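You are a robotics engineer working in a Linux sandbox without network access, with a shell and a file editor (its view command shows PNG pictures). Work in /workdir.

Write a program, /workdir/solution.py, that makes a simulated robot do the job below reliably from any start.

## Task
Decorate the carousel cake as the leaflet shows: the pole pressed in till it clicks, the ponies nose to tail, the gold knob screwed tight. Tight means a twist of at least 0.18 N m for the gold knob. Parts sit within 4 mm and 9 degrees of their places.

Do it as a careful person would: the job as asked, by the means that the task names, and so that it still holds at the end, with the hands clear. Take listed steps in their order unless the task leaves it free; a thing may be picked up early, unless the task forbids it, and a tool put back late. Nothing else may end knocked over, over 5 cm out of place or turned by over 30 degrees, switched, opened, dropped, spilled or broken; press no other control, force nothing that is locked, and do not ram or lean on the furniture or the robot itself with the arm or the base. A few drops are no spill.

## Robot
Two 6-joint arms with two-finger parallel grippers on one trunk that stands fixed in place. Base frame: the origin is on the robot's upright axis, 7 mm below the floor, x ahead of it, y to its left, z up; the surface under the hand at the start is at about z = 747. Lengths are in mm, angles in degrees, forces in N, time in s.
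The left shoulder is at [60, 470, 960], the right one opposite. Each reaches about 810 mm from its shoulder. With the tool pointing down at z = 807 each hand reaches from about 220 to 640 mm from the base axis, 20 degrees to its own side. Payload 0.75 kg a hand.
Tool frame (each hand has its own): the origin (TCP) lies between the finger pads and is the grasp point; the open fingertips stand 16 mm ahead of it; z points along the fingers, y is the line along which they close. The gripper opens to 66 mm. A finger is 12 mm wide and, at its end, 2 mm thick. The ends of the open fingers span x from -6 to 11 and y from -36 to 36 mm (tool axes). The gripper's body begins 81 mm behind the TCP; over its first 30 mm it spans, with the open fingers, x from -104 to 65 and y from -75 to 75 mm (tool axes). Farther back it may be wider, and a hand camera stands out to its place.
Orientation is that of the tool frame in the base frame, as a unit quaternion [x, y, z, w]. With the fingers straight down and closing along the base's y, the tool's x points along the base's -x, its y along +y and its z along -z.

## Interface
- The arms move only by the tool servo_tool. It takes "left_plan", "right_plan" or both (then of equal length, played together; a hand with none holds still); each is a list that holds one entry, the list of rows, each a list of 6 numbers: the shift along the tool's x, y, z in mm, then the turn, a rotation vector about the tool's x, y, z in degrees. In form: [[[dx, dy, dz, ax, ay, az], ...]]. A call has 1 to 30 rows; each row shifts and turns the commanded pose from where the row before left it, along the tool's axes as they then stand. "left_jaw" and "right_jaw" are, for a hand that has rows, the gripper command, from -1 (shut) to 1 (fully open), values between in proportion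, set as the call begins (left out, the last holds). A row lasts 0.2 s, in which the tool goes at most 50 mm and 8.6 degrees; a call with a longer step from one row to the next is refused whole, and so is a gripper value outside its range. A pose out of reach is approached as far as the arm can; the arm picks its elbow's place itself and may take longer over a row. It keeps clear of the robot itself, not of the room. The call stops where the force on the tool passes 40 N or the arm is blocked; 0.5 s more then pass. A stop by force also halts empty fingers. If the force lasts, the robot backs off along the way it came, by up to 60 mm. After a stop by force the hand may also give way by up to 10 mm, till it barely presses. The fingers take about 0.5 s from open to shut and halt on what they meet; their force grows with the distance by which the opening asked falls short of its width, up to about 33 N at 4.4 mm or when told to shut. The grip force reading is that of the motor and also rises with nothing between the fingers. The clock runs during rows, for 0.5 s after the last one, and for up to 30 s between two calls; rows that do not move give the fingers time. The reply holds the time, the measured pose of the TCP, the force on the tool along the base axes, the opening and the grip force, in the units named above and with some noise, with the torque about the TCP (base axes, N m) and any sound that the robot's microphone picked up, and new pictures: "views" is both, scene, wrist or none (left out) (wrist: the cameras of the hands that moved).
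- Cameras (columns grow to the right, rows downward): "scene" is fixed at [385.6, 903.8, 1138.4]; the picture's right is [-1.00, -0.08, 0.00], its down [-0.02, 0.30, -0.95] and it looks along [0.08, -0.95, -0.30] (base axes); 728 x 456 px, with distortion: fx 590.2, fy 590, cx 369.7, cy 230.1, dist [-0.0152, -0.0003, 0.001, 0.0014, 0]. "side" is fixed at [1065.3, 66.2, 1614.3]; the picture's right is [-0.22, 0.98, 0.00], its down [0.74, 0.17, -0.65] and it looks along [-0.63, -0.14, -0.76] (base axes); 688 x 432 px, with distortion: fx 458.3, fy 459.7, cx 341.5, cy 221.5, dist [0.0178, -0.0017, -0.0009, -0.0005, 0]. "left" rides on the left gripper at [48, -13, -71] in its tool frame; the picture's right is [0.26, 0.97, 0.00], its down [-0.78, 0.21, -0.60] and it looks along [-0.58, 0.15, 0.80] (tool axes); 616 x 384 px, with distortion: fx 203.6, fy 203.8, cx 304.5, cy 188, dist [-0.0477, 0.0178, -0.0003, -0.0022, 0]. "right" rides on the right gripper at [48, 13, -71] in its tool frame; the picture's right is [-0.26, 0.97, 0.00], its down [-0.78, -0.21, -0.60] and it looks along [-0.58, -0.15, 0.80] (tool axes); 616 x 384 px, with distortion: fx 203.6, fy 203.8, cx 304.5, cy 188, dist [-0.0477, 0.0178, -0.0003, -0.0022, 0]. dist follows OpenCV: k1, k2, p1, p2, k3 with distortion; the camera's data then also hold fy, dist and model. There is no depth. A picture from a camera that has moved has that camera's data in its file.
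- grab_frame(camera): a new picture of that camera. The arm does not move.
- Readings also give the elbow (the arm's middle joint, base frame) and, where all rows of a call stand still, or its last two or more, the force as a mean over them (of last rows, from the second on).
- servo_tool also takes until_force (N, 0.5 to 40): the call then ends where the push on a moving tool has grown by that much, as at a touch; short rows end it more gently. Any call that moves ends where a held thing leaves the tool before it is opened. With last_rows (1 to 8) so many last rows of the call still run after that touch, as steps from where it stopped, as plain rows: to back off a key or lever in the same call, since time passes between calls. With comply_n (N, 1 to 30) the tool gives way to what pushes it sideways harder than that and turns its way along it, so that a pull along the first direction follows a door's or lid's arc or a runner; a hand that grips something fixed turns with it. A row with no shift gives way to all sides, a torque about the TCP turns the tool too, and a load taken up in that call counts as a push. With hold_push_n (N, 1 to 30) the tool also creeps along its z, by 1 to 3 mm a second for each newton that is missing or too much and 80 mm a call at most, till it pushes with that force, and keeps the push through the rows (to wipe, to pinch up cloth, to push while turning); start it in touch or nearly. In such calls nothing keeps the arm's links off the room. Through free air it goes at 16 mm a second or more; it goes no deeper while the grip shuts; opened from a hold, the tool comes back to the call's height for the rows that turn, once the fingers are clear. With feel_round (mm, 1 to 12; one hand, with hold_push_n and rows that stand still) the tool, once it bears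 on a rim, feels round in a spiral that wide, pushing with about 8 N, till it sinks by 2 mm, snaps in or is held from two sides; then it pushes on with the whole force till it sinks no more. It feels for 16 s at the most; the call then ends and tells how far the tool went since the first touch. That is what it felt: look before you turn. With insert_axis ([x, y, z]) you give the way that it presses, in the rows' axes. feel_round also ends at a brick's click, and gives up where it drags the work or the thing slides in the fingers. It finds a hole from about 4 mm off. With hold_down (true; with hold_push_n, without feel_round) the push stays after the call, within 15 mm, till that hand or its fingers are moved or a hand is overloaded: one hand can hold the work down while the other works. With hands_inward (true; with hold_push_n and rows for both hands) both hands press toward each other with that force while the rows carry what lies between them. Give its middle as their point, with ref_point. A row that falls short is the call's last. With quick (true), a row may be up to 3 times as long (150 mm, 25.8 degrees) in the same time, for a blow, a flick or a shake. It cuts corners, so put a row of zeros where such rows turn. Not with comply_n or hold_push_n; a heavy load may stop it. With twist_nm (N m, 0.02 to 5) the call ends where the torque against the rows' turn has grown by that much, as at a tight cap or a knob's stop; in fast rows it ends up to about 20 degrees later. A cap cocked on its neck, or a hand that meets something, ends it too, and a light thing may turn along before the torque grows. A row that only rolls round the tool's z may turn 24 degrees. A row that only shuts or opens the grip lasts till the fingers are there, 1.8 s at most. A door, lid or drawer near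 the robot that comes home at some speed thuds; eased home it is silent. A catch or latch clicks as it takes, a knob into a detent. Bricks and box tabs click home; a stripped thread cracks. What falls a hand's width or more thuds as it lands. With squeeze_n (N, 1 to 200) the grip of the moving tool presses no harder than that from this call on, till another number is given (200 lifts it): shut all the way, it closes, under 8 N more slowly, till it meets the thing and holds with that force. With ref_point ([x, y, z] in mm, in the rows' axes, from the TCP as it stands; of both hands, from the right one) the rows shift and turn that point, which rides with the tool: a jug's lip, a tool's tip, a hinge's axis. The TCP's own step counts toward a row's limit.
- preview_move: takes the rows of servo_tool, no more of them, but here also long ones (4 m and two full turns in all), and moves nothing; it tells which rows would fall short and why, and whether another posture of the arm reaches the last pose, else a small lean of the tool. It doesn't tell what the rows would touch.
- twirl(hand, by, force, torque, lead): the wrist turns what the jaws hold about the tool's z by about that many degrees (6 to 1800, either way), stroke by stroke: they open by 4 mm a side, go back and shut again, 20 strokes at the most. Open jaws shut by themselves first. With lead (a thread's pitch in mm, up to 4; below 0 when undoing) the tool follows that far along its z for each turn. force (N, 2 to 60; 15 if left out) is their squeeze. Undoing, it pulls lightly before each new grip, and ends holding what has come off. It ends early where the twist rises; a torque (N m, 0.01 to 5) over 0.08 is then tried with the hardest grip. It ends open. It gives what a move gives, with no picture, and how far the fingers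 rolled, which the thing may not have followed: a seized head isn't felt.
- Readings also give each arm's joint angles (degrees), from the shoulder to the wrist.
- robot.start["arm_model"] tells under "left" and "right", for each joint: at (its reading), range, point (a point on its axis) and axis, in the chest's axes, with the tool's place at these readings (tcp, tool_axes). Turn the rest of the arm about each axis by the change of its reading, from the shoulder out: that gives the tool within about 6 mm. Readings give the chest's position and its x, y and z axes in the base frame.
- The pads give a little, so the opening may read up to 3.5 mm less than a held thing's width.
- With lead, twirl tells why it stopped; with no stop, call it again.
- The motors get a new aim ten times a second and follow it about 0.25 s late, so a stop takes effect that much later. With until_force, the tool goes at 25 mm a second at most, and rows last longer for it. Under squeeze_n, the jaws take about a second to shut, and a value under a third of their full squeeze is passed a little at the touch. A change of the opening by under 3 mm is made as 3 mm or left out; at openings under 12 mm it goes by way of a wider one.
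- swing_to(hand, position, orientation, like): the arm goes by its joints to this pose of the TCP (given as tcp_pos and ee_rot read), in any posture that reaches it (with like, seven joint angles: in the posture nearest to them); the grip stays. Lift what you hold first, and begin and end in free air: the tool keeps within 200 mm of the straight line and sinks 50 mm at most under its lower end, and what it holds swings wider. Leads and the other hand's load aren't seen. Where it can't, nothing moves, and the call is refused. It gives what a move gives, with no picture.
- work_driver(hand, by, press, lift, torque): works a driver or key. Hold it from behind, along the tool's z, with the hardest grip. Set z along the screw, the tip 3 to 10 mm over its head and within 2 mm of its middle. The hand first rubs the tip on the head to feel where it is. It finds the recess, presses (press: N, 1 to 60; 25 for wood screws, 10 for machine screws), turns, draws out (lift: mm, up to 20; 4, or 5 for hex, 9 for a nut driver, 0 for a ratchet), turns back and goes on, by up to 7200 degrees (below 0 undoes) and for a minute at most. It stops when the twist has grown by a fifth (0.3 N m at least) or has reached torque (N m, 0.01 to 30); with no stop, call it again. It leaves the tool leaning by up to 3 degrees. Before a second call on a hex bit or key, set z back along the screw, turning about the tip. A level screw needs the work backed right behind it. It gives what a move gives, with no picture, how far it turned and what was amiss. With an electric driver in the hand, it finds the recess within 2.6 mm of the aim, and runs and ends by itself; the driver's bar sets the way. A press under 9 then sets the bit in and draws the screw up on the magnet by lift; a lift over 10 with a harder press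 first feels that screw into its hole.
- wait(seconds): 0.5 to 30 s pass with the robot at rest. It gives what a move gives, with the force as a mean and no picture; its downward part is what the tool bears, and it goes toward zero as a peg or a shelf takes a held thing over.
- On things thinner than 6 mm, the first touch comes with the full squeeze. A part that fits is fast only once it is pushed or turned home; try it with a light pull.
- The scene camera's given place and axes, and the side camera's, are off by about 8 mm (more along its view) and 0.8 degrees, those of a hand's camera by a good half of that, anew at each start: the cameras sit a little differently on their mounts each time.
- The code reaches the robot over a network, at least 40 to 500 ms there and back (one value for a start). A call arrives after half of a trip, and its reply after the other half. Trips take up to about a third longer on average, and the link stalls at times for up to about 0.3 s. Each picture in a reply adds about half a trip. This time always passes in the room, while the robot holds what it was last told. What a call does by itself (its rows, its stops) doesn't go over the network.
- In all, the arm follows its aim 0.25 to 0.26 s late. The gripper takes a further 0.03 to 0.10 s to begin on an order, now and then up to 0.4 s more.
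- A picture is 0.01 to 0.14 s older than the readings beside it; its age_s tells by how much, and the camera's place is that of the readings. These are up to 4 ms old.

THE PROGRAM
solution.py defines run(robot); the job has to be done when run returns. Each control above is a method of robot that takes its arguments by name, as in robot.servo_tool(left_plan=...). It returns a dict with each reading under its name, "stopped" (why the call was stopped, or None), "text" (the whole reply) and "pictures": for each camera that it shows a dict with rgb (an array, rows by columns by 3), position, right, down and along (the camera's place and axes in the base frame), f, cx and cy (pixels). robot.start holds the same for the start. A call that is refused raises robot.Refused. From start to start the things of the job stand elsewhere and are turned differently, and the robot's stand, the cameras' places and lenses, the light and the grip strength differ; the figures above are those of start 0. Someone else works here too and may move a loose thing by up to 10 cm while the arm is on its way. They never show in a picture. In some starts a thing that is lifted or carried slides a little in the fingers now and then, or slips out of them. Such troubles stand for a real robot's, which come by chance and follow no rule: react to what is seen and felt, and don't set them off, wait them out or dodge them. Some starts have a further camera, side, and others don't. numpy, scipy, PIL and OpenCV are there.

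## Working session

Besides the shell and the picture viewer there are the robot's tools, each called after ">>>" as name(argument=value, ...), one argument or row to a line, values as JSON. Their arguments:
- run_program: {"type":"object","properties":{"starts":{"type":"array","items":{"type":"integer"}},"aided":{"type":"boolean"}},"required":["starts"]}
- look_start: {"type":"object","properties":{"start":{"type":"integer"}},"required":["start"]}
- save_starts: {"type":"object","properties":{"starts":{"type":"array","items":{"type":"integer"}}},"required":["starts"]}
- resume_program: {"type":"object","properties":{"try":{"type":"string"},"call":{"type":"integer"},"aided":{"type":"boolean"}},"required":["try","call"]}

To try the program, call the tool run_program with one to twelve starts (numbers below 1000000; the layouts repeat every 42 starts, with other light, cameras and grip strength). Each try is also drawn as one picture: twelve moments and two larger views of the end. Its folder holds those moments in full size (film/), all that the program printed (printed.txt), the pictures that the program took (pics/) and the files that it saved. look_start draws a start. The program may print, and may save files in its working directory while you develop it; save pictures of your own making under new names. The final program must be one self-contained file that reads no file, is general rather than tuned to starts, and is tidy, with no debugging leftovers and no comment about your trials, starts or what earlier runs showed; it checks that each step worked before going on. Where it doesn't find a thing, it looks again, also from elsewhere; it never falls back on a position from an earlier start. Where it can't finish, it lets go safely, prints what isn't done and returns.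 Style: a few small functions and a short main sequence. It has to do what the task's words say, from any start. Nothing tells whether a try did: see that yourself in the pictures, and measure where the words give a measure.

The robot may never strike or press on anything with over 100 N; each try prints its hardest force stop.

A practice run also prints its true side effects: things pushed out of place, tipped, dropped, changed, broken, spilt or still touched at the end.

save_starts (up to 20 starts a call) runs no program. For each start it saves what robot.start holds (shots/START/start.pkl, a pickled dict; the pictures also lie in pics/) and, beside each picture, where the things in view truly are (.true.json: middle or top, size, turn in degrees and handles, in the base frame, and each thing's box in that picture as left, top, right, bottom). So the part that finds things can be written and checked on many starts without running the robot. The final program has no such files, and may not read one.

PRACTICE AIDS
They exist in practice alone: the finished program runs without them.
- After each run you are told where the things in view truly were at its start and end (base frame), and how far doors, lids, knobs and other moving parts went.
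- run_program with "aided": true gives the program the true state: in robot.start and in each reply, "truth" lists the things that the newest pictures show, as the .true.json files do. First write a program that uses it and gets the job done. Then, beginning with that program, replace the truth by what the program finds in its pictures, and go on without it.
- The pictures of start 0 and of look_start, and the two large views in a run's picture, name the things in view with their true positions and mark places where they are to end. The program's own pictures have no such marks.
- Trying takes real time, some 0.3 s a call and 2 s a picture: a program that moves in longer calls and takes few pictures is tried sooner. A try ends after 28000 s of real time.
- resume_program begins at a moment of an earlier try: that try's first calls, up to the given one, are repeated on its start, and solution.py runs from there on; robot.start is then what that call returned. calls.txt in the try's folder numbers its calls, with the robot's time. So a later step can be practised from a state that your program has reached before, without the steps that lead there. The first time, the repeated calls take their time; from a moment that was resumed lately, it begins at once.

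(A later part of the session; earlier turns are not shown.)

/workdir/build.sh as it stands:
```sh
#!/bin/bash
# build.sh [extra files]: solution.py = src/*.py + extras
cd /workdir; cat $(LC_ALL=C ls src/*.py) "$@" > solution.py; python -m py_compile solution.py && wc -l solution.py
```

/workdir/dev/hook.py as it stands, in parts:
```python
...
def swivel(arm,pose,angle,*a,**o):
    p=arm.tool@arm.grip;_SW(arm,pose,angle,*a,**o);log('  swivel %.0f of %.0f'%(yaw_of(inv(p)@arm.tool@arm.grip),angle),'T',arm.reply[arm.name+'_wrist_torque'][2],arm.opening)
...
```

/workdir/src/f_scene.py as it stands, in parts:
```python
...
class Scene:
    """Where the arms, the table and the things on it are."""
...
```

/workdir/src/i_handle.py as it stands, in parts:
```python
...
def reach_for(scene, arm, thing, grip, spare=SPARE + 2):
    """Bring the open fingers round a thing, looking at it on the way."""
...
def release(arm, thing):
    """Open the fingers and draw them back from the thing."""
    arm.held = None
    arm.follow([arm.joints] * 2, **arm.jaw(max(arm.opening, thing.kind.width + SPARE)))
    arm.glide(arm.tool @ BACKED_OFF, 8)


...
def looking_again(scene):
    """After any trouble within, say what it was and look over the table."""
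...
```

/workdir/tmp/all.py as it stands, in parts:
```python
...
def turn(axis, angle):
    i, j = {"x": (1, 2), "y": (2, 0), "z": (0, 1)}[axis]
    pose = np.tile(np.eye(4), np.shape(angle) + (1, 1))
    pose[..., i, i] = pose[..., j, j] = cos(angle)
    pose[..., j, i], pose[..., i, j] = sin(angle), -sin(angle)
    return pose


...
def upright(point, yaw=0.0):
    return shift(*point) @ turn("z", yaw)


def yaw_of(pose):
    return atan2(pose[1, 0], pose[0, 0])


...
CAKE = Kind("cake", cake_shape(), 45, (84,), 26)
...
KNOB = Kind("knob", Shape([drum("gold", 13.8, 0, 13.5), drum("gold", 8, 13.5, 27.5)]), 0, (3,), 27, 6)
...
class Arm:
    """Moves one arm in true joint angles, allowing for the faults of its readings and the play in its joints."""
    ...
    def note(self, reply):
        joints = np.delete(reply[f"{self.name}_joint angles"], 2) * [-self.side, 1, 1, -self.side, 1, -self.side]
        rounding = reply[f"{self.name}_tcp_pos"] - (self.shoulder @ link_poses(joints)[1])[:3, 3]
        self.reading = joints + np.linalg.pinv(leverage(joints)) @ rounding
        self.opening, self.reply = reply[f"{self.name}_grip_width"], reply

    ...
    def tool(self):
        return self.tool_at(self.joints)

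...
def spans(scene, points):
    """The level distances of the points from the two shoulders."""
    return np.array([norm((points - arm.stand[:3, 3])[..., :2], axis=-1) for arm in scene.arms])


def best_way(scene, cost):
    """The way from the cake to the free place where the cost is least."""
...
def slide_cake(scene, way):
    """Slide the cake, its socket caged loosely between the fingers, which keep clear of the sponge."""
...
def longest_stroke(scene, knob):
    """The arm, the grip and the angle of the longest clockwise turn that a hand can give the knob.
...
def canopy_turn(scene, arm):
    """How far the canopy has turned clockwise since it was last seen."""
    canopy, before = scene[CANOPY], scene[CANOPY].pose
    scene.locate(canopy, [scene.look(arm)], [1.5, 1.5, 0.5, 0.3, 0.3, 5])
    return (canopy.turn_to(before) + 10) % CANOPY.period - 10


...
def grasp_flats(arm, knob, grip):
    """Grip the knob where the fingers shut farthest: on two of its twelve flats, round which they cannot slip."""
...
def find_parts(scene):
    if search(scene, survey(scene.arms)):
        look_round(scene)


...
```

```bash
cd /workdir && for f in $(grep -l -E "went -?[0-9]+" runs/*/printed.txt); do echo "## $f"; cut -c1-220 $f | head -40; done
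```

```text
## runs/039_start21/printed.txt
air reversed thr 0.04 went 19 T 0.15 ; thr 0.1 went 19 T 0.12 ; thr 0.2 went 19 T 0.11 ; 
air forward thr 0.04 went 20 T 0.14 ; thr 0.1 went 20 T 0.13 ; 
T0 0.18 thr 0.12 went 24 T 0.23 ; canopy 15.8
T0 0.2 thr 0.18 went 24 T 0.22 ; canopy 7.6
T0 0.14 thr 0.22 went 24 T 0.21 ; canopy 21.5
T0 0.15 thr 0.26 went 24 T 0.19 ; canopy 11.4
T0 0.22 thr 0.3 went 24 T 0.19 ; canopy 15.1
T0 0.27 thr 0.36 went 24 T 0.22 ; canopy 22.3
T0 0.19 thr 0.44 went 24 T 0.22 ; canopy 8.7
## runs/041_start21/printed.txt
4 went -29  T 0.07 0.2 26.2 24.8 canopy 8+13 -1,3,3,.,4,-1 -1,3,3,.,4,-1
4 went -30  T 0.1 0.26 26.6 26.6 canopy 0+19 -1,3,3,.,3,-1 -1,4,4,.,5,0
4 went -25 STOP T -0.07 -0.18 26.6 25.2 canopy 0+12 -1,4,4,.,5,0 -2,3,3,.,4,-1
4 went -29  T 0.11 0.21 26.9 26.9 canopy 0+21 -1,4,4,.,5,0 -1,5,5,.,8,0
4 went -17 STOP T -0.16 -0.21 25.5 25.5 canopy 0+13 -1,5,5,.,8,0 -2,5,6,.,9,1
7 went -22 STOP T 0.02 -0.22 26.6 24.8 canopy 0+4 -2,5,6,.,9,1 -3,6,6,.,10,1
7 went -30  T -0.05 0.14 26.9 25.2 canopy 0+10 -3,6,6,.,11,1 -4,7,7,.,14,1
7 went -3 STOP T -0.03 -0.19 26.6 26.6 canopy 0+1 -4,7,7,.,14,1 -5,8,8,.,15,1
2.5 went -2 STOP T 0.06 -0.17 26.6 26.2 canopy 0+2 -5,8,8,.,15,1 -5,9,9,.,15,2
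2.5 went -2 STOP T 0.07 -0.13 26.2 26.2 canopy 0+3 -5,9,9,.,15,2 -5,9,9,.,15,2
2.5 went -4 STOP T 0.14 -0.12 25.5 25.5 canopy 0+4 -5,9,9,.,15,2 -5,10,10,.,16,2
## runs/044_start21/printed.txt
[25.5 26.6 26.9] -1 25.9 45 5 0.26 went -29 STOP T -0.1 -0.16 25.9 c13  -1,3,4,.,4,-1
[26.9 26.6 25.5] -19 25.5 45 5 0.26 went -15 STOP T -0.16 -0.22 25.5 c10  -2,3,3,.,4,-1
[26.2 26.9 26.6] -28 25.9 -45 8 5 went 44  T 0.13 -0.11 25.9 c-4  -2,4,4,.,5,-1
[26.2 26.9 26.6] -28 25.9 45 4 0.22 went -45  T 0.14 0.28 25.2 c7  -2,4,4,.,6,0
[26.6 26.9 26.2] -22 25.9 45 4 0.3 went -45  T 0.01 0.27 25.2 c30  -3,4,4,.,6,-1
[26.9 26.2 25.5] -18 25.9 -45 8 5 went 45  T -0.1 -0.15 25.9 c-4  -3,5,5,.,7,0
[26.9 26.2 25.5] -18 25.5 50 6 0.26 went -49  T -0.13 0.27 25.5 c16  -4,4,4,.,8,0
[26.9 26.6 25.5] -19 25.9 30 6 0.36 went -29  T -0.19 0.32 25.5 c14  -5,5,5,.,10,0
[25.2 26.2 26.9] -2 25.5 30 6 0.46 went -29  T 0.08 0.16 25.5 c21  -8,7,7,.,15,1
[26.6 26.9 25.9] -21 25.9 30 8 0.6 went -29  T -0.05 0.18 25.5 c14  -14,12,12,.,15,4
## runs/046_start48/printed.txt
0,1,-4,0,0,0 flats c-0 0,1,-4,0,0,0 -0.02 [-15. -10.   0.] 25.5 [[463.0, -33.0]]
   14 5 0.26 1.5 went -12 STOP T -0.24 [-11.  -6.  -1.] 25.5 c6  0,1,-5,-1,-1,0
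   14 5 0.26 1.5 went -11 STOP T -0.3 [-7. -4. -0.] 25.5 c7  0,1,-6,-1,-1,0
   14 5 0.26 1.5 went -3 STOP T -0.37 [-9. -5. -1.] 25.5 c0  0,2,-6,-1,0,0
   14 5 0.26 1.5 went -2 STOP T -0.25 [-9. -6. -1.] 25.5 c0  0,2,-6,-1,0,0
   14 5 0.26 1.5 went -2 STOP T -0.26 [-8. -6. -0.] 25.5 c1  0,2,-7,-1,0,0
   14 5 0.26 1.5 went -3 STOP T -0.2 [-8. -6. -0.] 25.5 c2  0,3,-7,-1,0,0
   14 5 0.26 1.5 went -2 STOP T -0.26 [-8. -6. -1.] 25.5 c2  0,2,-8,-2,0,-1
   14 5 0.26 1.5 went -2 STOP T -0.28 [-8. -6. -2.] 25.5 c1  1,3,-8,-2,1,0
0,2,-9,-3,0,-1 flats c0 1,4,-8,-2,1,0 0.08 [ -8. -15.   0.] 25.7 [[458.0, -32.0]]
   -9 5 5 1.5 went 8  T -0.25 [ 7. 15.  1.] 26.0 c-5  0,4,-9,-3,0,-1
   -9 5 5 1.5 went 8  T -0.39 [ 8. 14.  1.] 26.0 c-4  0,4,-10,-3,1,-1
   -9 5 5 1.5 went 8  T -0.18 [ 8. 13.  0.] 26.0 c-3  1,4,-9,-2,1,0
   -9 5 5 1.5 went 8  T -0.27 [ 8. 13.  1.] 26.0 c-3  1,4,-10,-3,1,0
   -9 5 5 1.5 went 8  T -0.2 [ 8. 13.  0.] 26.0 c-2  0,4,-10,-3,1,-1
   -9 5 5 1.5 went 8  T -0.17 [ 8. 13.  0.] 26.0 c-1  0,4,-10,-3,1,-1
   -9 5 5 1.5 went 8  T -0.1 [ 9. 12.  1.] 26.0 c-1  0,4,-11,-3,0,-1
   -9 5 5 1.5 went 9  T -0.09 [-2.  0. -1.] 26.0 c-0  0,4,-10,-3,0,-1
   -9 5 5 1.5 went 9  T -0.18 [-5. -3. -0.] 25.7 c-0  0,4,-10,-3,0,-1
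```

```bash
cd /workdir && for d in runs/0{2[0-9],3[0-8],40,42,43,45,47}_*; do if grep -q -i -E "twirl|twist_nm" $d/solution.py; then echo "## $d $(wc -l < $d/calls.txt)"; cut -c1-260 $d/printed.txt | head -30; fi; done; for f in dev/e7.py dev/e8.py dev/e9.py; do echo "#### $f"; cat $f; done
```

```text
## runs/027_start7 762
Traceback (most recent call last):
  File "solution.py", line 1335, in run
    arm.send([[0,0,0,0,0,4]]*2);arm.command=arm.command+[0,0,0,0,0,8];rep('turn')
    ~~~~~~~~^^^^^^^^^^^^^^^^^^^
  File "solution.py", line 634, in send
    raise Trouble(f"the {self.name} arm {self.reply['stopped']}")
<run_path>.Trouble: the right arm stopped in row 2 (right hand): the held thing left the tool; the commanded pose is now the measured one
## runs/030_start7 871
## runs/033_start12 1052
Looking again: the pole is not where it should be.
Looking again: the place for the pink pony has moved.
Looking again: the place for the pink pony has moved.
Looking again: the place for the pink pony has moved.
Looking again: the place for the pink pony has moved.
Looking again: the place for the pink pony has moved.
Looking again: the place for the pink pony has moved.
Looking again: the place for the pink pony has moved.
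Looking again: the place for the pink pony has moved.
Stopped: the pink pony is not in its place. Not done: set ponies, set canopy, g, set flag
## runs/033_start13 924
Looking again: the yellow meringue is not where it should be.
Looking again: the cake is not where it should be.
Looking again: the cake is not where it should be.
Looking again: the cake is not where it should be.
Looking again: the pink meringue is not where it should be.
Looking again: the yellow meringue is not where it should be.
Looking again: the pole is not where it should be.
Stopped: the canopy is nowhere to be seen. Not done: set barrel, set ponies, set canopy, g, set flag
## runs/033_start14 230
Looking again: the yellow meringue is not where it should be.
Stopped: the yellow meringue is nowhere to be seen. Not done: set meringues, set pole, set deck, set barrel, set ponies, set canopy, g, set flag
## runs/034_start12 1493
Looking again: the pink meringue is not where it should be.
Looking again: the deck is not where it should be.
Looking again: the white pony is not where it should be.
Looking again: the deck is not where it should be.
Looking again: the deck is not where it should be.
Looking again: the place for the white pony has moved.
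Looking again: the place for the white pony has moved.
Looking again: the place for the white pony has moved.
Looking again: the place for the white pony has moved.
Looking again: the place for the white pony has moved.
Looking again: the place for the white pony has moved.
Looking again: the white pony does not go into its place.
Stopped: the white pony is nowhere to be seen. Not done: set ponies, set canopy, screw knob, set flag
## runs/034_start13 1124
Looking again: the deck is not where it should be.
Looking again: the flag is not as it was in the fingers.
The cake is decorated.
## runs/034_start14 2751
Looking again: the right arm stopped in row 3 (right hand): the torque grew by the amount asked; the commanded pose is now the measured one.
Looking again: the right arm stopped in row 3 (right hand): the torque grew by the amount asked; the commanded pose is now the measured one.
Looking again: the right arm stopped in row 3 (right hand): the torque grew by the amount asked; the commanded pose is now the measured one.
Looking again: the right arm stopped in row 3 (right hand): the torque grew by the amount asked; the commanded pose is now the measured one.
Looking again: the right arm stopped in row 3 (right hand): the torque grew by the amount asked; the commanded pose is now the measured one.
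Looking again: the right arm stopped in row 3 (right hand): the torque grew by the amount asked; the commanded pose is now the measured one.
Looking again: the right arm stopped in row 7 (right hand): the torque grew by the amount asked; the commanded pose is now the measured one.
Looking again: the right arm stopped in row 10 (right hand): the torque grew by the amount asked; the commanded pose is now the measured one.
Looking again: the right arm stopped in row 3 (right hand): the torque grew by the amount asked; the commanded pose is now the measured one.
Looking again: the right arm stopped in row 3 (right hand): the torque grew by the amount asked; the commanded pose is now the measured one.
Looking again: the right arm stopped in row 3 (right hand): the torque grew by the amount asked; the commanded pose is now the measured one.
Looking again: the right arm stopped in row 3 (right hand): the torque grew by the amount asked; the commanded pose is now the measured one.
Looking again: the right arm stopped in row 3 (right hand): the torque grew by the amount asked; the commanded pose is now the measured one.
Looking again: the right arm stopped in row 3 (right hand): the torque grew by the amount asked; the commanded pose is now the measured one.
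Looking again: the right arm stopped in row 3 (right hand): the torque grew by the amount asked; the commanded pose is now the measured one.
Looking again: the right arm stopped in row 3 (right hand): the torque grew by the amount asked; the commanded pose is now the measured one.
Looking again: the right arm stopped in row 3 (right hand): the torque grew by the amount asked; the commanded pose is now the measured one.
Looking again: the right arm stopped in row 4 (right hand): the torque grew by the amount asked; the commanded pose is now the measured one.
Looking again: the right arm stopped in row 6 (right hand): the torque grew by the amount asked; the commanded pose is now the measured one.
Looking again: the right arm stopped in row 11 (right hand): the torque grew by the amount asked; the commanded pose is now the measured one.
Looking again: the right arm stopped in row 3 (right hand): the torque grew by the amount asked; the commanded pose is now the measured one.
Looking again: the right arm stopped in row 3 (right hand): the torque grew by the amount asked; the commanded pose is now the measured one.
Looking again: the right arm stopped in row 3 (right hand): the torque grew by the amount asked; the commanded pose is now the measured one.
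Looking again: the right arm stopped in row 3 (right hand): the torque grew by the amount asked; the commanded pose is now the measured one.
Looking again: the right arm stopped in row 7 (right hand): the torque grew by the amount asked; the commanded pose is now the measured one.
Looking again: the right arm stopped in row 12 (right hand): the torque grew by the amount asked; the commanded pose is now the measured one.
Looking again: the right arm stopped in row 13 (right hand): the torque grew by the amount asked; the commanded pose is now the measured one.
Looking again: the right arm stopped in row 3 (right hand): the torque grew by the amount asked; the commanded pose is now the measured one.
Looking again: the right arm stopped in row 3 (right hand): the torque grew by the amount asked; the commanded pose is now the measured one.
Looking again: the right arm stopped in row 3 (right hand): the torque grew by the amount asked; the commanded pose is now the measured one.
## runs/034_start15 950
Looking again: the pink pony is not where it should be.
The cake is decorated.
## runs/034_start16 1350
Looking again: the left arm stopped in row 3 (left hand): the torque grew by the amount asked; the commanded pose is now the measured one.
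Looking again: the left arm stopped in row 3 (left hand): the torque grew by the amount asked; the commanded pose is now the measured one.
Looking again: the left arm stopped in row 3 (left hand): the torque grew by the amount asked; the commanded pose is now the measured one.
Looking again: the left arm stopped in row 3 (left hand): the torque grew by the amount asked; the commanded pose is now the measured one.
Looking again: the left arm stopped in row 3 (left hand): the torque grew by the amount asked; the commanded pose is now the measured one.
Looking again: the left arm stopped in row 3 (left hand): the torque grew by the amount asked; the commanded pose is now the measured one.
Looking again: the left arm stopped in row 3 (left hand): the torque grew by the amount asked; the commanded pose is now the measured one.
Looking again: the left arm stopped in row 6 (left hand): the torque grew by the amount asked; the commanded pose is now the measured one.
Looking again: the left arm stopped in row 8 (left hand): the torque grew by the amount asked; the commanded pose is now the measured one.
The cake is decorated.
## runs/034_start17 3017
Looking again: the right arm stopped in row 13 (right hand): the torque grew by the amount asked; the commanded pose is now the measured one.
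Looking again: the fingers missed the knob.
Looking again: the right arm stopped in row 3 (right hand): the torque grew by the amount asked; the commanded pose is now the measured one.
Looking again: the right arm stopped in row 7 (right hand): the torque grew by the amount asked; the commanded pose is now the measured one.
Looking again: the right arm stopped in row 12 (right hand): the torque grew by the amount asked; the commanded pose is now the measured one.
Looking again: the right arm stopped in row 4 (right hand): the torque grew by the amount asked; the commanded pose is now the measured one.
Looking again: the right arm stopped in row 3 (right hand): the torque grew by the amount asked; the commanded pose is now the measured one.
Looking again: the right arm stopped in row 3 (right hand): the torque grew by the amount asked; the commanded pose is now the measured one.
Looking again: the right arm stopped in row 10 (right hand): the torque grew by the amount asked; the commanded pose is now the measured one.
Looking again: the right arm stopped in row 13 (right hand): the torque grew by the amount asked; the commanded pose is now the measured one.
Looking again: the right arm stopped in row 3 (right hand): the torque grew by the amount asked; the commanded pose is now the measured one.
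Looking again: the right arm stopped in row 3 (right hand): the torque grew by the amount asked; the commanded pose is now the measured one.
Looking again: the right arm stopped in row 3 (right hand): the torque grew by the amount asked; the commanded pose is now the measured one.
Looking again: the right arm stopped in row 3 (right hand): the torque grew by the amount asked; the commanded pose is now the measured one.
Looking again: the right arm stopped in row 6 (right hand): the torque grew by the amount asked; the commanded pose is now the measured one.
Looking again: the right arm stopped in row 5 (right hand): the torque grew by the amount asked; the commanded pose is now the measured one.
Looking again: the right arm stopped in row 7 (right hand): the torque grew by the amount asked; the commanded pose is now the measured one.
Looking again: the right arm stopped in row 3 (right hand): the torque grew by the amount asked; the commanded pose is now the measured one.
Looking again: the right arm stopped in row 6 (right hand): the torque grew by the amount asked; the commanded pose is now the measured one.
Looking again: the right arm stopped in row 7 (right hand): the torque grew by the amount asked; the commanded pose is now the measured one.
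Looking again: the right arm stopped in row 12 (right hand): the torque grew by the amount asked; the commanded pose is now the measured one.
Looking again: the right arm stopped in row 3 (right hand): the torque grew by the amount asked; the commanded pose is now the measured one.
Looking again: the right arm stopped in row 6 (right hand): the torque grew by the amount asked; the commanded pose is now the measured one.
Looking again: the right arm stopped in row 4 (right hand): the torque grew by the amount asked; the commanded pose is now the measured one.
Looking again: the right arm stopped in row 8 (right hand): the torque grew by the amount asked; the commanded pose is now the measured one.
Looking again: the right arm stopped in row 12 (right hand): the torque grew by the amount asked; the commanded pose is now the measured one.
Looking again: the right arm stopped in row 3 (right hand): the torque grew by the amount asked; the commanded pose is now the measured one.
Looking again: the right arm stopped in row 5 (right hand): the torque grew by the amount asked; the commanded pose is now the measured one.
Looking again: the right arm stopped in row 3 (right hand): the torque grew by the amount asked; the commanded pose is now the measured one.
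Looking again: the right arm stopped in row 3 (right hand): the torque grew by the amount asked; the commanded pose is now the measured one.
## runs/035_start12 1102
Looking again: the yellow meringue is not where it should be.
Looking again: the knob does not go into its place.
The cake is decorated.
## runs/035_start14 862
Looking again: the yellow meringue is not where it should be.
The cake is decorated.
## runs/035_start17 993
Looking again: the canopy is not where it should be.
The cake is decorated.
## runs/035_start18 831
The cake is decorated.
## runs/035_start19 840
Looking again: the yellow meringue is not where it should be.
The cake is decorated.
## runs/035_start20 1029
Looking again: the pink pony does not go into its place.
The cake is decorated.
## runs/035_start21 968
Looking again: the pink pony does not go into its place.
Looking again: the white pony does not go into its place.
The cake is decorated.
## runs/035_start22 1039
Looking again: the knob does not go into its place.
The cake is decorated.
## runs/036_start21 962
Traceback (most recent call last):
  File "solution.py", line 1658, in run
    reach_for(scene,arm,knob,grip);pose=knob.pose=upright(knob.place);grasp(arm,knob);canopy_turn(scene,arm);tot=0;thr=0.04
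                                                                      ~~~~~^^^^^^^^^^
  File "solution.py", line 1619, in g
    r=f(*a,**k);after(r,*a,**k);return r
  File "solution.py", line 1221, in grasp
    raise Trouble(f"the fingers missed the {thing.kind.name}")
<run_path>.Trouble: the fingers missed the knob
## runs/037_start21 979
940 thr 0.04 tot 7 T -0.18 canopy 1.7 stopped in row 3 (right hand): the torque grew by the amount asked; the commanded pose is now the measured one 
942 thr 0.08 tot 18 T 0.23 canopy 4.9 None 
944 thr 0.08 tot 28 T 0.17 canopy 5.9 None 
946 thr 0.08 tot 39 T 0.18 canopy 7.8 None 
948 thr 0.08 tot 40 T -0.15 canopy 0.4 stopped in row 3 (right hand): the torque grew by the amount asked; the commanded pose is now the measured one 
950 thr 0.12 tot 41 T -0.15 canopy 1.2 stopped in row 3 (right hand): the torque grew by the amount asked; the commanded pose is now the measured one 
952 thr 0.16 tot 46 T -0.21 canopy 2.9 stopped in row 4 (right hand): the torque grew by the amount asked; the commanded pose is now the measured one 
954 thr 0.20 tot 51 T -0.19 canopy 2.5 stopped in row 3 (right hand): the torque grew by the amount asked; the commanded pose is now the measured one 
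956 thr 0.24 tot 55 T -0.17 canopy 2.2 stopped in row 4 (right hand): the torque grew by the amount asked; the commanded pose is now the measured one 
958 thr 0.28 tot 59 T -0.17 canopy 1.7 stopped in row 3 (right hand): the torque grew by the amount asked; the commanded pose is now the measured one 
960 thr 0.32 tot 65 T -0.19 canopy 2.8 stopped in row 4 (right hand): the torque grew by the amount asked; the commanded pose is now the measured one 
962 thr 0.36 tot 72 T -0.17 canopy 4.3 stopped in row 4 (right hand): the torque grew by the amount asked; the commanded pose is now the measured one 
964 thr 0.40 tot 79 T -0.16 canopy 4.5 stopped in row 4 (right hand): the torque grew by the amount asked; the commanded pose is now the measured one 
966 thr 0.44 tot 90 T 0.24 canopy 7.9 None 
968 thr 0.44 tot 100 T 0.28 canopy 7.5 None 
970 thr 0.44 tot 109 T 0.42 canopy 9.0 None 
972 thr 0.44 tot 118 T 0.4 canopy 4.8 None 
974 thr 0.44 tot 127 T 0.36 canopy 4.6 None 
976 thr 0.44 tot 135 T 0.23 canopy 4.8 None 
978 thr 0.44 tot 143 T 0.21 canopy 1.6 None 
## runs/038_start21 975

944:grip T0.02 c8; 946:30 T0.25 c8; 948:30 T0.27 c8; 950:8 T0.18 c1; 952:8 T0.3 c1; 954:8 T0.35 c3; 956:8 T0.41 c5; 958:open T-0.03 c0; 
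967:grip T0.12 c0; 969:-5 T-0.21 c4; 971:-5 T-0.25 c4; 973:-5 T-0.22 c5; Traceback (most recent call last):
  File "<frozen runpy>", line 203, in _run_module_as_main
  File "<frozen runpy>", line 88, in _run_code
  File "solution.py", line 1669, in run
    for i in range(9): go(-5)
                       ~~^^^^
  File "solution.py", line 1663, in go
    swivel(arm,S['p'],-a,push=1.5);S['p']=S['p']@turn('z',-a);return rep(a)
    ~~~~~~^^^^^^^^^^^^^^^^^^^^^^^^
  File "solution.py", line 1648, in swivel
    p=arm.tool@arm.grip;_SW(arm,pose,angle,**o);log('  swivel %.0f of %.0f'%(yaw_of(inv(p)@arm.tool@arm.grip),angle),'T',arm.reply[arm.name+'_wrist_torque'][2],arm.opening)
                        ~~~^^^^^^^^^^^^^^^^^^^^
  File "solution.py", line 1235, in swivel
    arm.follow([arm.solve_nearest(tool) for tool in pose @ turn("z", angles) @ inv(arm.grip)], **options)
    ~~~~~~~~~~^^^^^^^^^^^^^^^^^^^^^^^^^^^^^^^^^^^^^^^^^^^^^^^^^^^^^^^^^^^^^^^^^^^^^^^^^^^^^^^^^^^^^^^^^^^
  File "solution.py", line 663, in follow
    self.send([to_row(inv(a) @ b) for a, b in zip(poses, poses[1:])], **options)
    ~~~~~~~~~^^^^^^^^^^^^^^^^^^^^^^^^^^^^^^^^^^^^^^^^^^^^^^^^^^^^^^^^^^^^^^^^^^^
  File "solution.py", line 650, in send
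    raise Trouble(f"the {self.name} arm {self.reply['stopped']}")
<run_path>.Trouble: the right arm stopped in row 5 (right hand): the held thing left the tool; the commanded pose is now the measured one
## runs/040_start21 1226
24 4 T 0.33 F [-6.4, -8.1] 25.5 25.5 canopy 8+6 cake -89 deck -72 canopy -142
24 4 T 0.35 F [15.3, 16.5] 26.9 25.2 canopy 0+6 cake -89 deck -78 canopy -148
24 8 T 0.17 F [-15.0, -14.3] 26.9 25.5 canopy 0+3 cake -90 deck -81 canopy -151
24 8 T 0.18 F [-4.8, -6.2] 26.6 26.2 canopy 0+5 cake -90 deck -86 canopy -156
24 8 T 0.25 F [3.2, 3.5] 26.2 26.9 canopy 0+7 cake -90 deck -93 canopy -163
24 8 T 0.49 F [9.0, 8.8] 24.8 25.2 canopy 0+10 cake -90 deck -102 canopy -173
24 12 T 0.33 F [5.1, 6.2] 26.9 25.5 canopy 0+3 cake -91 deck -105 canopy -176
24 12 T 0.26 F [3.1, 1.7] 26.9 25.5 canopy 0+3 cake -91 deck -108 canopy -178
24 12 T 0.27 F [13.7, 14.2] 26.6 26.2 canopy 0+4 cake -91 deck -112 canopy 178
24 24 T 0.29 F [5.2, 5.5] 26.6 26.6 canopy 0+3 cake -91 deck -115 canopy 175
24 24 T 0.29 F [1.0, 1.0] 26.2 26.6 canopy 0+2 cake -91 deck -117 canopy 172
-24 8 T -0.39 F [8.9, 11.8] 26.2 25.9 canopy 0+8 cake -91 deck -109 canopy -180
-24 8 T -0.2 F [8.6, 8.8] 26.6 24.8 canopy 0+6 cake -91 deck -104 canopy -174
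-24 8 T -0.1 F [-3.5, -5.2] 26.9 25.5 canopy 0+5 cake -91 deck -99 canopy -169
-24 8 T -0.19 F [8.6, 9.5] 26.6 26.2 canopy 0+7 cake -91 deck -93 canopy -163
-24 8 T -0.28 F [13.8, 15.7] 26.2 26.2 canopy 0+8 cake -91 deck -85 canopy -155
-24 8 T -0.2 F [12.5, 14.5] 26.6 25.5 canopy 0+4 cake -91 deck -82 canopy -151
-24 8 T -0.17 F [-10.3, -10.8] 26.9 26.9 canopy 0+3 cake -91 deck -79 canopy -148
-24 8 T -0.13 F [-7.5, -6.5] 25.5 25.5 canopy 0+0 cake -91 deck -79 canopy -148
-24 8 T -0.21 F [10.0, 9.4] 26.9 26.9 canopy 0+0 cake -91 deck -79 canopy -148
-24 8 T -0.13 F [12.7, 14.0] 25.2 25.2 canopy 0+0 cake -91 deck -79 canopy -148
-24 8 T -0.15 F [3.4, 4.2] 26.9 26.9 canopy 0+0 cake -91 deck -79 canopy -148
-24 8 T -0.18 F [-11.6, -12.6] 25.2 25.2 canopy 0+0 cake -91 deck -79 canopy -148
-24 8 T -0.16 F [-0.5, -0.5] 26.9 26.9 canopy 0+0 cake -91 deck -79 canopy -148
-24 8 T -0.16 F [9.9, 9.1] 25.5 25.2 canopy 0+0 cake -91 deck -79 canopy -148
## runs/042_start2 928
The cake is decorated.
## runs/042_start23 998
The cake is decorated.
## runs/042_start24 1062
The cake is decorated.
## runs/042_start25 317
Stopped: the cake is not where it should be. Not done: set meringues, set pole, set deck, set barrel, set ponies, set canopy, screw knob, tighten knob, set flag
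## runs/042_start26 897
The cake is decorated.
## runs/042_start27 981
The cake is decorated.
## runs/042_start28 1150
Looking again: the yellow meringue is not where it should be.
The cake is decorated.
## runs/042_start29 1193
Looking again: the yellow meringue is not where it should be.
Looking again: the knob is not where it should be.
Looking again: the knob is not where it should be.
The cake is decorated.
## runs/043_start21 1301
24 (0.2, 0.21, 0.15) c11 ; 24 (0.17, 0.07, 0.09) c15 ; 24 (0.19, 0.16, 0.15) c21 ; 24 (0.11, 0.15, 0.07) c13 ; 24 (0.17, 0.1, 0.09) c12 ; 24 (0.23, 0.16, 0.17) c22 ; 24 (0.18, 0.14, 0.16) c9 ; 24 (0.2, 0.2, 0.15) c18 ; 24 (0.19, 0.19, 0.12) c23 ; 24 (0.19, 0.1
## runs/045_start25 1062
The cake is decorated.
## runs/045_start29 1121
Looking again: the pink pony does not go into its place.
The cake is decorated.
## runs/045_start42 1083
Looking again: the white pony does not go into its place.
The cake is decorated.
## runs/045_start43 1009
The cake is decorated.
## runs/045_start45 986
The cake is decorated.
## runs/045_start46 855
The cake is decorated.
## runs/045_start47 1017
Looking again: the pink meringue is not where it should be.
Looking again: the barrel does not go into its place.
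The cake is decorated.
## runs/045_start48 1027
The cake is decorated.
## runs/047_start12609 798
The cake is decorated.
## runs/047_start16810 864
The cake is decorated.
## runs/047_start21011 966
The cake is decorated.
## runs/047_start25212 1042
Looking again: the canopy is not where it should be.
The cake is decorated.
## runs/047_start29413 831
Looking again: the yellow meringue is not where it should be.
The cake is decorated.
## runs/047_start33616 987
Looking again: the yellow meringue is not where it should be.
The cake is decorated.
## runs/047_start4207 863
Looking again: the pink meringue is not where it should be.
The cake is decorated.
## runs/047_start8408 917
The cake is decorated.
#### dev/e7.py
def run(robot):
    robot=Proxy(robot);S=load_state(robot,'/workdir/runs/012_start7/state_44.pkl')
    cake=S[CAKE];L,R=S.arms
    G=lambda z=0:shift(*cake.place)@shift(z=85+z)@pointing(90,25)@shift(*-PAD)
    travel(S,L,L.solve(shift(*cake.place+[-60,180,170])@pointing(-80,35)));S.locate(cake,[S.look(L)],[2,2,.5,0,0,2])
    travel(S,R,R.solve(G()@shift(z=-40)),34);S.locate(cake,[S.look(R),S.look(L)],[2,2,.5,0,0,2])
    R.settle(G(12),1.5);R.settle(G(),1.2);g=G();c=cake.pose
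    for a in (-8,-15,-22,-30,-45,-60,-80,-70,-60,-45,-20,0,5):
        R.glide(shift(a)@g,5)
        log(a,to_row(inv(g)@R.tool)[3:],(R.tool-g)[:3,3],R.reply['right_force'],R.reply['right_wrist_torque'],R.opening)
        if a in(-30,-80,-45,5):
            cake.pose=shift((R.tool-g)[0,3])@c;S.locate(cake,[S.look(L)],[6,3,.5,0,0,3])
    R.glide(shift(-3)@R.tool);R.glide(shift(z=50)@R.tool);S.locate(cake,[S.look(R),S.look(L)],[3,3,.5,0,0,8])
#### dev/e8.py
def longest_stroke(scene, knob):
    """The arm, the grip and the angle of the longest clockwise turn that a hand can give the knob."""
    fine = np.array([own_costs(KNOB, arm.side) + place_costs(scene, arm, knob, knob.pose, 8) for arm in scene.arms]) < 4
    steps = np.cumprod([np.roll(fine, step, -1) for step in range(len(AZIMUTHS))], axis=0).sum(0)
    number, *index = np.unravel_index(steps.argmax(), steps.shape)
    return scene.arms[number], grips_on(KNOB)[tuple(index)], (steps.max() - 1) * TURN_STEP
def run(robot):
    robot=Proxy(robot);S=load_state(robot,'/workdir/runs/014_start7/state_73.pkl');c=S[CAKE]
    slide_cake(S,lambda p:abs(spans(S,p)[1]-525))
    bring(S,S[POLE],c,shift(z=68),fasten=press_home)
    bring(S,S[DECK],S[POLE],shift(z=34)@turn('z',-yaw_of(S[POLE].pose)))
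    k=S[KNOB];base=S[POLE];seat=shift(z=158);deck=S[DECK]
    arm,grip,holder,pose=next_move(S,k,base,base.pose@seat,())
    reach_for(S,arm,k,grip);grasp(arm,k);spot=inv(holder.pose)@pose
    above=lambda h:base.pose@spot@shift(z=h)
    arm.glide(shift(z=35)@arm.tool,8);k.base=None
    travel(S,arm,arm.solve_nearest(above(32)@inv(arm.grip)))
    arm.settle(above(24)@inv(arm.grip),3,arm.grip[:3,3]);aim(S,arm,base,spot)
    arm.settle(above(16)@inv(arm.grip),.9,arm.grip[:3,3])
    log('gap',lower(arm,above(3),(.5,1.5,2.5)));swivel(arm,-20,push=2)
    arm.follow([arm.joints],push=.1);release(S,arm);k.base=base;arm.glide(arm.tool@BACKED_OFF,8);S.locate(k,[S.look(arm)],[4,4,1,0,0,0]);k.pose=upright(k.place)
    arm=S.arms[1];grip=shift(z=0)@pointing(45+150,0.1)@shift(-2.25,0,-16)
    reach_for(S,arm,k,grip);S.move(c,shift(*(k.place-deck.place)[:2])@c.pose)
    def rep(tag,g=0):
        v=S.look(arm);P,seen=fit_shape(DECK.shape,deck.pose@turn('z',g),[2,2,.5,.3,.3,12],[v],S.bodies(deck),S.table);dy=yaw_of(inv(deck.pose)@P);deck.pose=P
        log(tag,'J6 %.1f'%arm.reading[5],'z %.1f'%arm.tool[2,3],'open',arm.opening,'deck %.1f %.2f'%(dy,seen),P[:2,3].round(1))
    def roll(a,s=6):
        arm.send([[0,0,0,0,0,np.sign(a)*s]]*(abs(a)//s));arm.command=arm.command+[0,0,0,0,0,a];return arm.reply['right_wrist_torque'][2]
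    for stroke in range(6):
        grasp(arm,k);T=[];p=k.pose
        for i in range(10):
            swivel(arm,-30,push=1);T.append(arm.reply['right_wrist_torque'][2])
            if stroke>=4: rep(T[-1])
        rep(T);arm.follow([arm.joints],push=.1);release(S,arm);k.pose=upright(k.place);S.locate(k,[S.look(arm)],[1,1,1,0,0,0])
        arm.sweep([arm.solve_nearest(k.pose@grip)]);arm.settle(k.pose@grip,1,PAD);save_state(S)
#### dev/e9.py
def run(robot):
    a=Arm(robot,'right',-1);D=[]
    def rec(r,tag): a.note(r);D.append((tag,a.reading,r,c))
    c=a.reading;q=solve_joints(turn('z',-10)@shift(600,0,-60)@pointing(0,20))
    def go(g,tag,more=(),**k):
        nonlocal c
        P=link_poses([c]+stretch(c,g,40,7))[1];c=g;rec(robot.servo_tool(right_plan=[[to_row(inv(x)@y).tolist() for x,y in zip(P,P[1:])]+[[0]*5+[m] for m in more]],**k),tag)
    go(q,'go');e=np.eye(6)
    for W in ((2,-2),(2,-2,2,-2)):
        for j,s in ((4,.1),(4,-.1),(2,.1),(2,-.1)):
            for k in range(16): go(c+s*e[j],'',W)
    pickle.dump(D,open('play.pkl','wb'))
```

```bash
cd /workdir && cat runs/043_start21/printed.txt; tail -22 runs/043_start21/solution.py; tail -18 runs/040_start21/solution.py
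```

```text
24 (0.2, 0.21, 0.15) c11 ; 24 (0.17, 0.07, 0.09) c15 ; 24 (0.19, 0.16, 0.15) c21 ; 24 (0.11, 0.15, 0.07) c13 ; 24 (0.17, 0.1, 0.09) c12 ; 24 (0.23, 0.16, 0.17) c22 ; 24 (0.18, 0.14, 0.16) c9 ; 24 (0.2, 0.2, 0.15) c18 ; 24 (0.19, 0.19, 0.12) c23 ; 24 (0.19, 0.15, 0.2) c18 ; 24 (0.16, 0.18, 0.17) c20 ; 24 (0.09, 0.07, 0.08) c11 ; 24 (0.2, 0.13, 0.11) c19 ; 24 (0.26, 0.16, 0.16) c15 ; -24 (-0.21, -0.17, -0.18) c19 ; -24 (-0.21, -0.14, -0.18) c18 ; -24 (-0.14, -0.09, -0.07) c16 ; -24 (-0.29, -0.17, -0.17) c17 ; -24 (-0.18, -0.1, -0.11) c10 ; -24 (-0.14, -0.11, -0.06) c13 ; -24 (-0.18, -0.15, -0.18) c6 ; -24 (-0.13, -0.16, -0.16) c0 ; -24 (-0.14, -0.08, -0.13) c0 ;     return ','.join(E.get(k,'.') for k in range(6))
wrap_fn('canopy_turn',lambda r,S,a:log('  canopy turned %.1f'%r,pony_errors()))
def swivel(arm,pose,angle,*a,**o):
    p=arm.tool@arm.grip;_SW(arm,pose,angle,*a,**o);log('  swivel %.0f of %.0f'%(yaw_of(inv(p)@arm.tool@arm.grip),angle),'T',arm.reply[arm.name+'_wrist_torque'][2],arm.opening)
def run(robot):
    import resource
    try: _RUN(Proxy(robot))
    finally: pickle.dump(TRUE[0],open('truth_end.pkl','wb'));log('END %.0fs cpu %.0f mem %d'%(time.time()-T0,time.process_time(),resource.getrusage(0).ru_maxrss/1000))

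def run(robot):
    robot=Proxy(robot);scene=load_state(robot,'/workdir/runs/035_start21/state_942.pkl');CALLS[0]=930
    for a in scene.arms: a.command=a.reading
    knob,canopy=scene[KNOB],scene[CANOPY];knob.pose=upright(knob.place);arm,grip,angle=longest_stroke(scene,knob);grip=turn('z',-60)@grip
    T=lambda:arm.reply[arm.name+'_wrist_torque'][2]
    def W(s): arm.note(robot.wait(seconds=s));return T()
    still=0
    for a in [24]*14+[-24]*20:
        reach_for(scene,arm,knob,grip);p=knob.pose=upright(knob.place);grasp(arm,knob);canopy_turn(scene,arm);y=yaw_of(canopy.pose)
        swivel(arm,p,-a,2,push=1.5);t=T(),W(.5),W(1);canopy_turn(scene,arm);c=(np.sign(a)*(y-yaw_of(canopy.pose))+10)%45-10
        print(a,t,'c%.0f'%c,arm.heard,end='; ');release(arm,knob);knob.pose=p
        still=still+1 if abs(c)<.7 else 0
        if still>1: break
def run(robot):
    import resource
    try: _RUN(Proxy(robot))
    finally: pickle.dump(TRUE[0],open('truth_end.pkl','wb'));log('END %.0fs cpu %.0f mem %d'%(time.time()-T0,time.process_time(),resource.getrusage(0).ru_maxrss/1000))

def run(robot):
    robot=Proxy(robot);scene=load_state(robot,'/workdir/runs/035_start21/state_942.pkl');CALLS[0]=930
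    for a in scene.arms: a.command=a.reading
    knob,canopy=scene[KNOB],scene[CANOPY];knob.pose=upright(knob.place);arm,grip,angle=longest_stroke(scene,knob);grip=turn('z',-60)@grip
    T=lambda:arm.reply[arm.name+'_wrist_torque'][2]
    def roll(a,step=2,**k):
        c=arm.command;arm.send([[0,0,0,0,0,step*np.sign(a)]]*int(abs(a)/step),**k)
        if not arm.reply['stopped']: arm.command=c+[0,0,0,0,0,a]
    def tr(): return ' '.join('%s %.0f'%(x['name'].split()[-1],x['yaw']) for x in TRUE[0] if x['name'].split()[-1] in('deck','cake','canopy'))
    still=0
    for a,step in [(24,4)]*2+[(24,8)]*4+[(24,12)]*3+[(24,24)]*2+[(-24,8)]*14:
        reach_for(scene,arm,knob,grip);p=knob.pose=upright(knob.place);grasp(arm,knob);c0=canopy_turn(scene,arm);o=arm.opening
        roll(a,step);print(a,step,'T',T(),'F',arm.reply[arm.name+'_force'][:2],o,arm.opening,'canopy %.0f+%.0f'%(c0,canopy_turn(scene,arm)),tr());release(arm,knob);knob.pose=p
```

```bash
cd /workdir && for f in $(grep -l "J6" runs/0[12]*/log.txt runs/03*/log.txt); do echo "## $f"; grep -E "J6|REPLY" $f | cut -c1-170 | tail -50; done
```

```text
## runs/027_start7/log.txt
[743] start J6 0.1 lag 0.0 z 980.3 T -0.13 open 24.8 27.4 canopy -0.1 0.95 [460.99 -67.73 934.11]
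[745] turn J6 7.7 lag 0.4 z 980.2 T 0.26 open 25.1 28.3 canopy -5.0 0.95 [461.02 -67.48 934.11]
[747] turn J6 15.2 lag 0.9 z 979.9 T 0.32 open 25.4 27.8 canopy -3.7 0.93 [461.17 -67.33 933.97]
[749] turn J6 23.6 lag 0.5 z 980.2 T 0.18 open 24.4 27.8 canopy -1.9 0.89 [461.31 -67.36 934.21]
[751] turn J6 31.7 lag 0.4 z 979.9 T 0.21 open 23.1 28.4 canopy -1.0 0.88 [461.44 -67.04 934.05]
[753] turn J6 39.5 lag 0.6 z 979.8 T 0.23 open 22.4 28.1 canopy -2.8 0.89 [463.17 -65.84 933.99]
[755] turn J6 47.3 lag 0.8 z 980.1 T 0.26 open 21.4 27.8 canopy -2.6 0.87 [463.21 -65.63 934.14]
[757] turn J6 55.7 lag 0.4 z 979.7 T 0.12 open 19.8 28.1 canopy -2.1 0.86 [463.28 -65.75 934.07]
[759] turn J6 63.5 lag 0.7 z 979.7 T 0.21 open 17.2 27.6 canopy -0.4 0.90 [463.5  -65.84 934.1 ]
[761] turn J6 71.7 lag 0.4 z 979.7 T 0.23 open 15.5 28.0 canopy -0.6 0.89 [463.62 -66.15 934.07]
[762] REPLY servo_tool {'stopped in row 2 (right hand)': 'the held thing left the tool; the commanded pose is now the measured one'} stopped in row 2 (right hand): the he
## runs/029_start7/log.txt
[768] start J6 0.1 z 984.0 T 0.15 open 26.1 canopy 3.3 0.94 [453.7 -74.9]
[770] turn J6 9.8 z 984.1 T 0.17 open 26.1 canopy -7.7 0.95 [453.6 -74.8]
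[772] turn J6 19.7 z 983.8 T 0.23 open 26.4 canopy -8.3 0.95 [453.7 -74.8]
[774] turn J6 29.7 z 984.0 T 0.2 open 26.7 canopy -8.0 0.94 [453.7 -74.9]
[776] turn J6 39.7 z 984.0 T 0.23 open 26.7 canopy -6.4 0.95 [453.6 -74.8]
[778] turn J6 49.9 z 983.7 T 0.24 open 27.1 canopy -6.0 0.92 [453.9 -74.8]
[780] turn J6 60.0 z 983.8 T 0.1 open 26.7 canopy -3.5 0.90 [453.9 -74.8]
[782] turn J6 70.1 z 983.5 T 0.17 open 26.1 canopy -2.2 0.94 [454.1 -74.8]
[784] turn J6 79.7 z 983.5 T 0.26 open 25.1 canopy -1.4 0.93 [454.3 -74.6]
[786] turn J6 60.7 z 983.2 T -0.24 open 25.1 canopy 14.3 0.95 [453.9 -74.6]
[788] turn J6 40.9 z 983.3 T -0.21 open 25.1 canopy 16.6 0.90 [453.6 -74.7]
[790] turn J6 20.8 z 983.5 T -0.15 open 25.1 canopy 16.5 0.93 [453.7 -74.6]
[792] turn J6 0.8 z 983.4 T -0.2 open 25.1 canopy 9.2 0.92 [453.5 -74.9]
[794] turn J6 -19.4 z 983.4 T -0.13 open 25.1 canopy 3.2 0.94 [453.3 -75.1]
[796] turn J6 -39.4 z 983.3 T -0.13 open 25.1 canopy 0.1 0.90 [453.6 -75.1]
[798] turn J6 -59.2 z 983.4 T -0.13 open 25.1 canopy 0.0 0.94 [453.9 -75.1]
[800] turn J6 -79.1 z 983.2 T -0.1 open 25.1 canopy -0.0 0.95 [454.5 -74.6]
[802] turn J6 -99.4 z 983.4 T -0.17 open 25.1 canopy 0.0 0.95 [454.8 -74.3]
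[804] turn J6 -119.4 z 983.6 T -0.12 open 25.1 canopy 0.2 0.95 [455.6 -73.3]
## runs/030_start7/log.txt
[844] REPLY twirl {'fingers rolled': 182.0, 'strokes': 3} the twist at the wrist rose to the torque asked for
[845] twirl J6 109.8 z 973.6 T 0.07 open 38.0 canopy -4.6 0.96 [454.2 -73.7]
[846] REPLY twirl {'fingers rolled': 2.0, 'strokes': 3} the arm has no room for the strokes
[847] twirl J6 175.2 z 971.5 T 0.05 open 24.4 canopy -3.8 0.94 [453.3 -74.1]
[849] shut J6 175.2 z 971.5 T 0.03 open 24.4 canopy -0.0 0.94 [453.2 -74.1]
[851] turn J6 170.6 z 971.5 T -0.11 open 24.1 canopy 3.5 0.94 [453.3 -73.7]
[853] turn J6 164.6 z 971.2 T -0.1 open 24.1 canopy 4.7 0.94 [453.2 -74.2]
[855] turn J6 158.5 z 971.4 T -0.17 open 24.1 canopy 4.4 0.93 [453.1 -73.9]
[857] turn J6 152.6 z 971.6 T -0.12 open 23.8 canopy 4.6 0.94 [453.3 -73.9]
[859] turn J6 136.4 z 971.3 T -0.14 open 23.4 canopy 8.7 0.95 [453.5 -73.9]
[861] turn J6 120.6 z 971.5 T -0.15 open 23.4 canopy 12.0 0.93 [453.6 -74. ]
[863] turn J6 104.6 z 971.4 T -0.24 open 23.4 canopy 11.3 0.93 [453.5 -74. ]
[865] turn J6 88.4 z 971.2 T -0.12 open 23.4 canopy 9.1 0.91 [453.9 -73.8]
[867] turn J6 72.4 z 971.5 T -0.13 open 22.8 canopy 11.0 0.89 [454.1 -74.1]
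[869] turn J6 56.5 z 971.3 T -0.14 open 22.8 canopy 15.3 0.93 [454.1 -73.8]
[871] turn J6 40.6 z 971.4 T -0.14 open 22.8 canopy 15.7 0.92 [454.3 -73.6]
## runs/032_start7/log.txt
[116] REPLY servo_tool {'heard': 'snap'} None
[202] [0.14, 0.1, 0.09, 0.11, 0.13, 0.09, 0.13, 0.09, 0.13, 0.14] J6 148.0 z 990.6 open 25.1 deck 0.0 0.93 [412.5 -80.4]
[220] [0.09, 0.11, 0.11, 0.11, 0.12, 0.12, 0.07, 0.12, 0.09, 0.13] J6 148.1 z 989.8 open 26.7 deck -0.2 0.90 [411.2 -81.3]
[238] [0.12, 0.12, 0.11, 0.13, 0.14, 0.14, 0.11, 0.15, 0.13, 0.12] J6 147.4 z 986.9 open 25.1 deck -0.0 0.87 [411.4 -81. ]
[259] [0.13, 0.1, 0.12, 0.1, 0.11, 0.08, 0.1, 0.13, 0.17, 0.11] J6 147.1 z 986.5 open 26.7 deck 0.1 0.91 [411.3 -80.6]
[272] 0.1 J6 -116.5 z 987.6 open 25.1 deck -0.0 0.89 [411.2 -80.8]
[274] 0.12 J6 -86.7 z 987.8 open 25.1 deck 0.1 0.91 [411.3 -80.8]
[276] 0.13 J6 -57.0 z 987.5 open 25.1 deck 0.0 0.93 [411.2 -80.6]
[278] 0.13 J6 -27.3 z 987.3 open 25.1 deck -0.0 0.95 [411.2 -80.7]
[280] 0.15 J6 2.2 z 987.3 open 25.1 deck -0.0 0.95 [411.3 -80.7]
[282] 0.16 J6 31.7 z 987.0 open 25.1 deck -0.1 0.91 [411.1 -80.7]
[284] 0.1 J6 61.3 z 987.1 open 25.1 deck -0.0 0.86 [411.2 -80.7]
[286] 0.24 J6 90.6 z 986.8 open 25.1 deck -0.8 0.91 [411.2 -80.5]
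[288] 0.24 J6 119.9 z 986.8 open 25.4 deck -6.6 0.87 [411.5 -80. ]
[290] 0.21 J6 149.8 z 987.0 open 26.7 deck -9.3 0.89 [411.5 -80.2]
[291] [0.1, 0.12, 0.13, 0.13, 0.15, 0.16, 0.1, 0.24, 0.24, 0.21] J6 149.9 z 987.0 open 26.7 deck -0.1 0.89 [411.5 -80.3]
[300] 0.24 J6 -117.2 z 987.5 open 25.4 deck -7.6 0.93 [411.7 -80.1]
[302] 0.26 J6 -87.9 z 987.4 open 26.7 deck -10.0 0.83 [411.4 -81.6]
[304] 0.32 J6 -58.6 z 987.5 open 24.4 deck -7.6 0.86 [408.6 -87.1]
[305] REPLY servo_tool {'stopped in row 6 (right hand)': 'the held thing left the tool; the commanded pose is now the measured one'} stopped in row 6 (right hand): the he
```

```bash
cd /workdir && cat > dev/tw.py <<'EOF'


def _RUN(robot):
    scene = Scene([Arm(robot, "left", 1), Arm(robot, "right", -1)])
    find_parts(scene);home=scene[CAKE].place
    way=best_way(scene,lambda p:spans(scene,p).max(0)+100*np.maximum(norm(p-home,axis=1)-38,0))
    if norm(way)>15:
        with looking_again(scene): slide_cake(scene,way)
    for step in (set_pole,set_deck,set_barrel,set_canopy,screw_knob): step(scene)
    knob=scene[KNOB]
    def stroke(step,thr,total=45):
        knob.pose=upright(knob.place);arm,grip,angle=longest_stroke(scene,knob);grip=turn("z",(75-angle)/2)@grip
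        T=lambda:arm.reply[arm.name+'_wrist_torque'][2]
        reach_for(scene,arm,knob,grip);pose=knob.pose=upright(knob.place);grasp_flats(arm,knob,grip)
        arm.note(robot.wait(seconds=2));canopy_turn(scene,arm);t0=T();p=arm.tool@arm.grip
        swivel(arm,pose,-total,step,push=1.5,twist_nm=thr);stop=bool(arm.reply['stopped'])
        print(f"{step}/{thr}:{'STOP' if stop else 'no'} w%.0f c%.0f T%.2f>%.2f"%(-yaw_of(inv(p)@arm.tool@arm.grip),canopy_turn(scene,arm),t0,T()),end='; ')
        release(arm,knob);return stop
    for thr in (.2,.26,.32,.4):
        if not stroke(5,thr): break
    else: return
    if thr==.2:
        for low in (.15,.1):
            if stroke(5,low): break
    for t in (.2,.26,.32,.4):
        if t>=thr and not stroke(8.2,t,49): break
    print([a.heard for a in scene.arms])
EOF
./build.sh dev/hook.py dev/tw.py
```

```text
1961 solution.py
```

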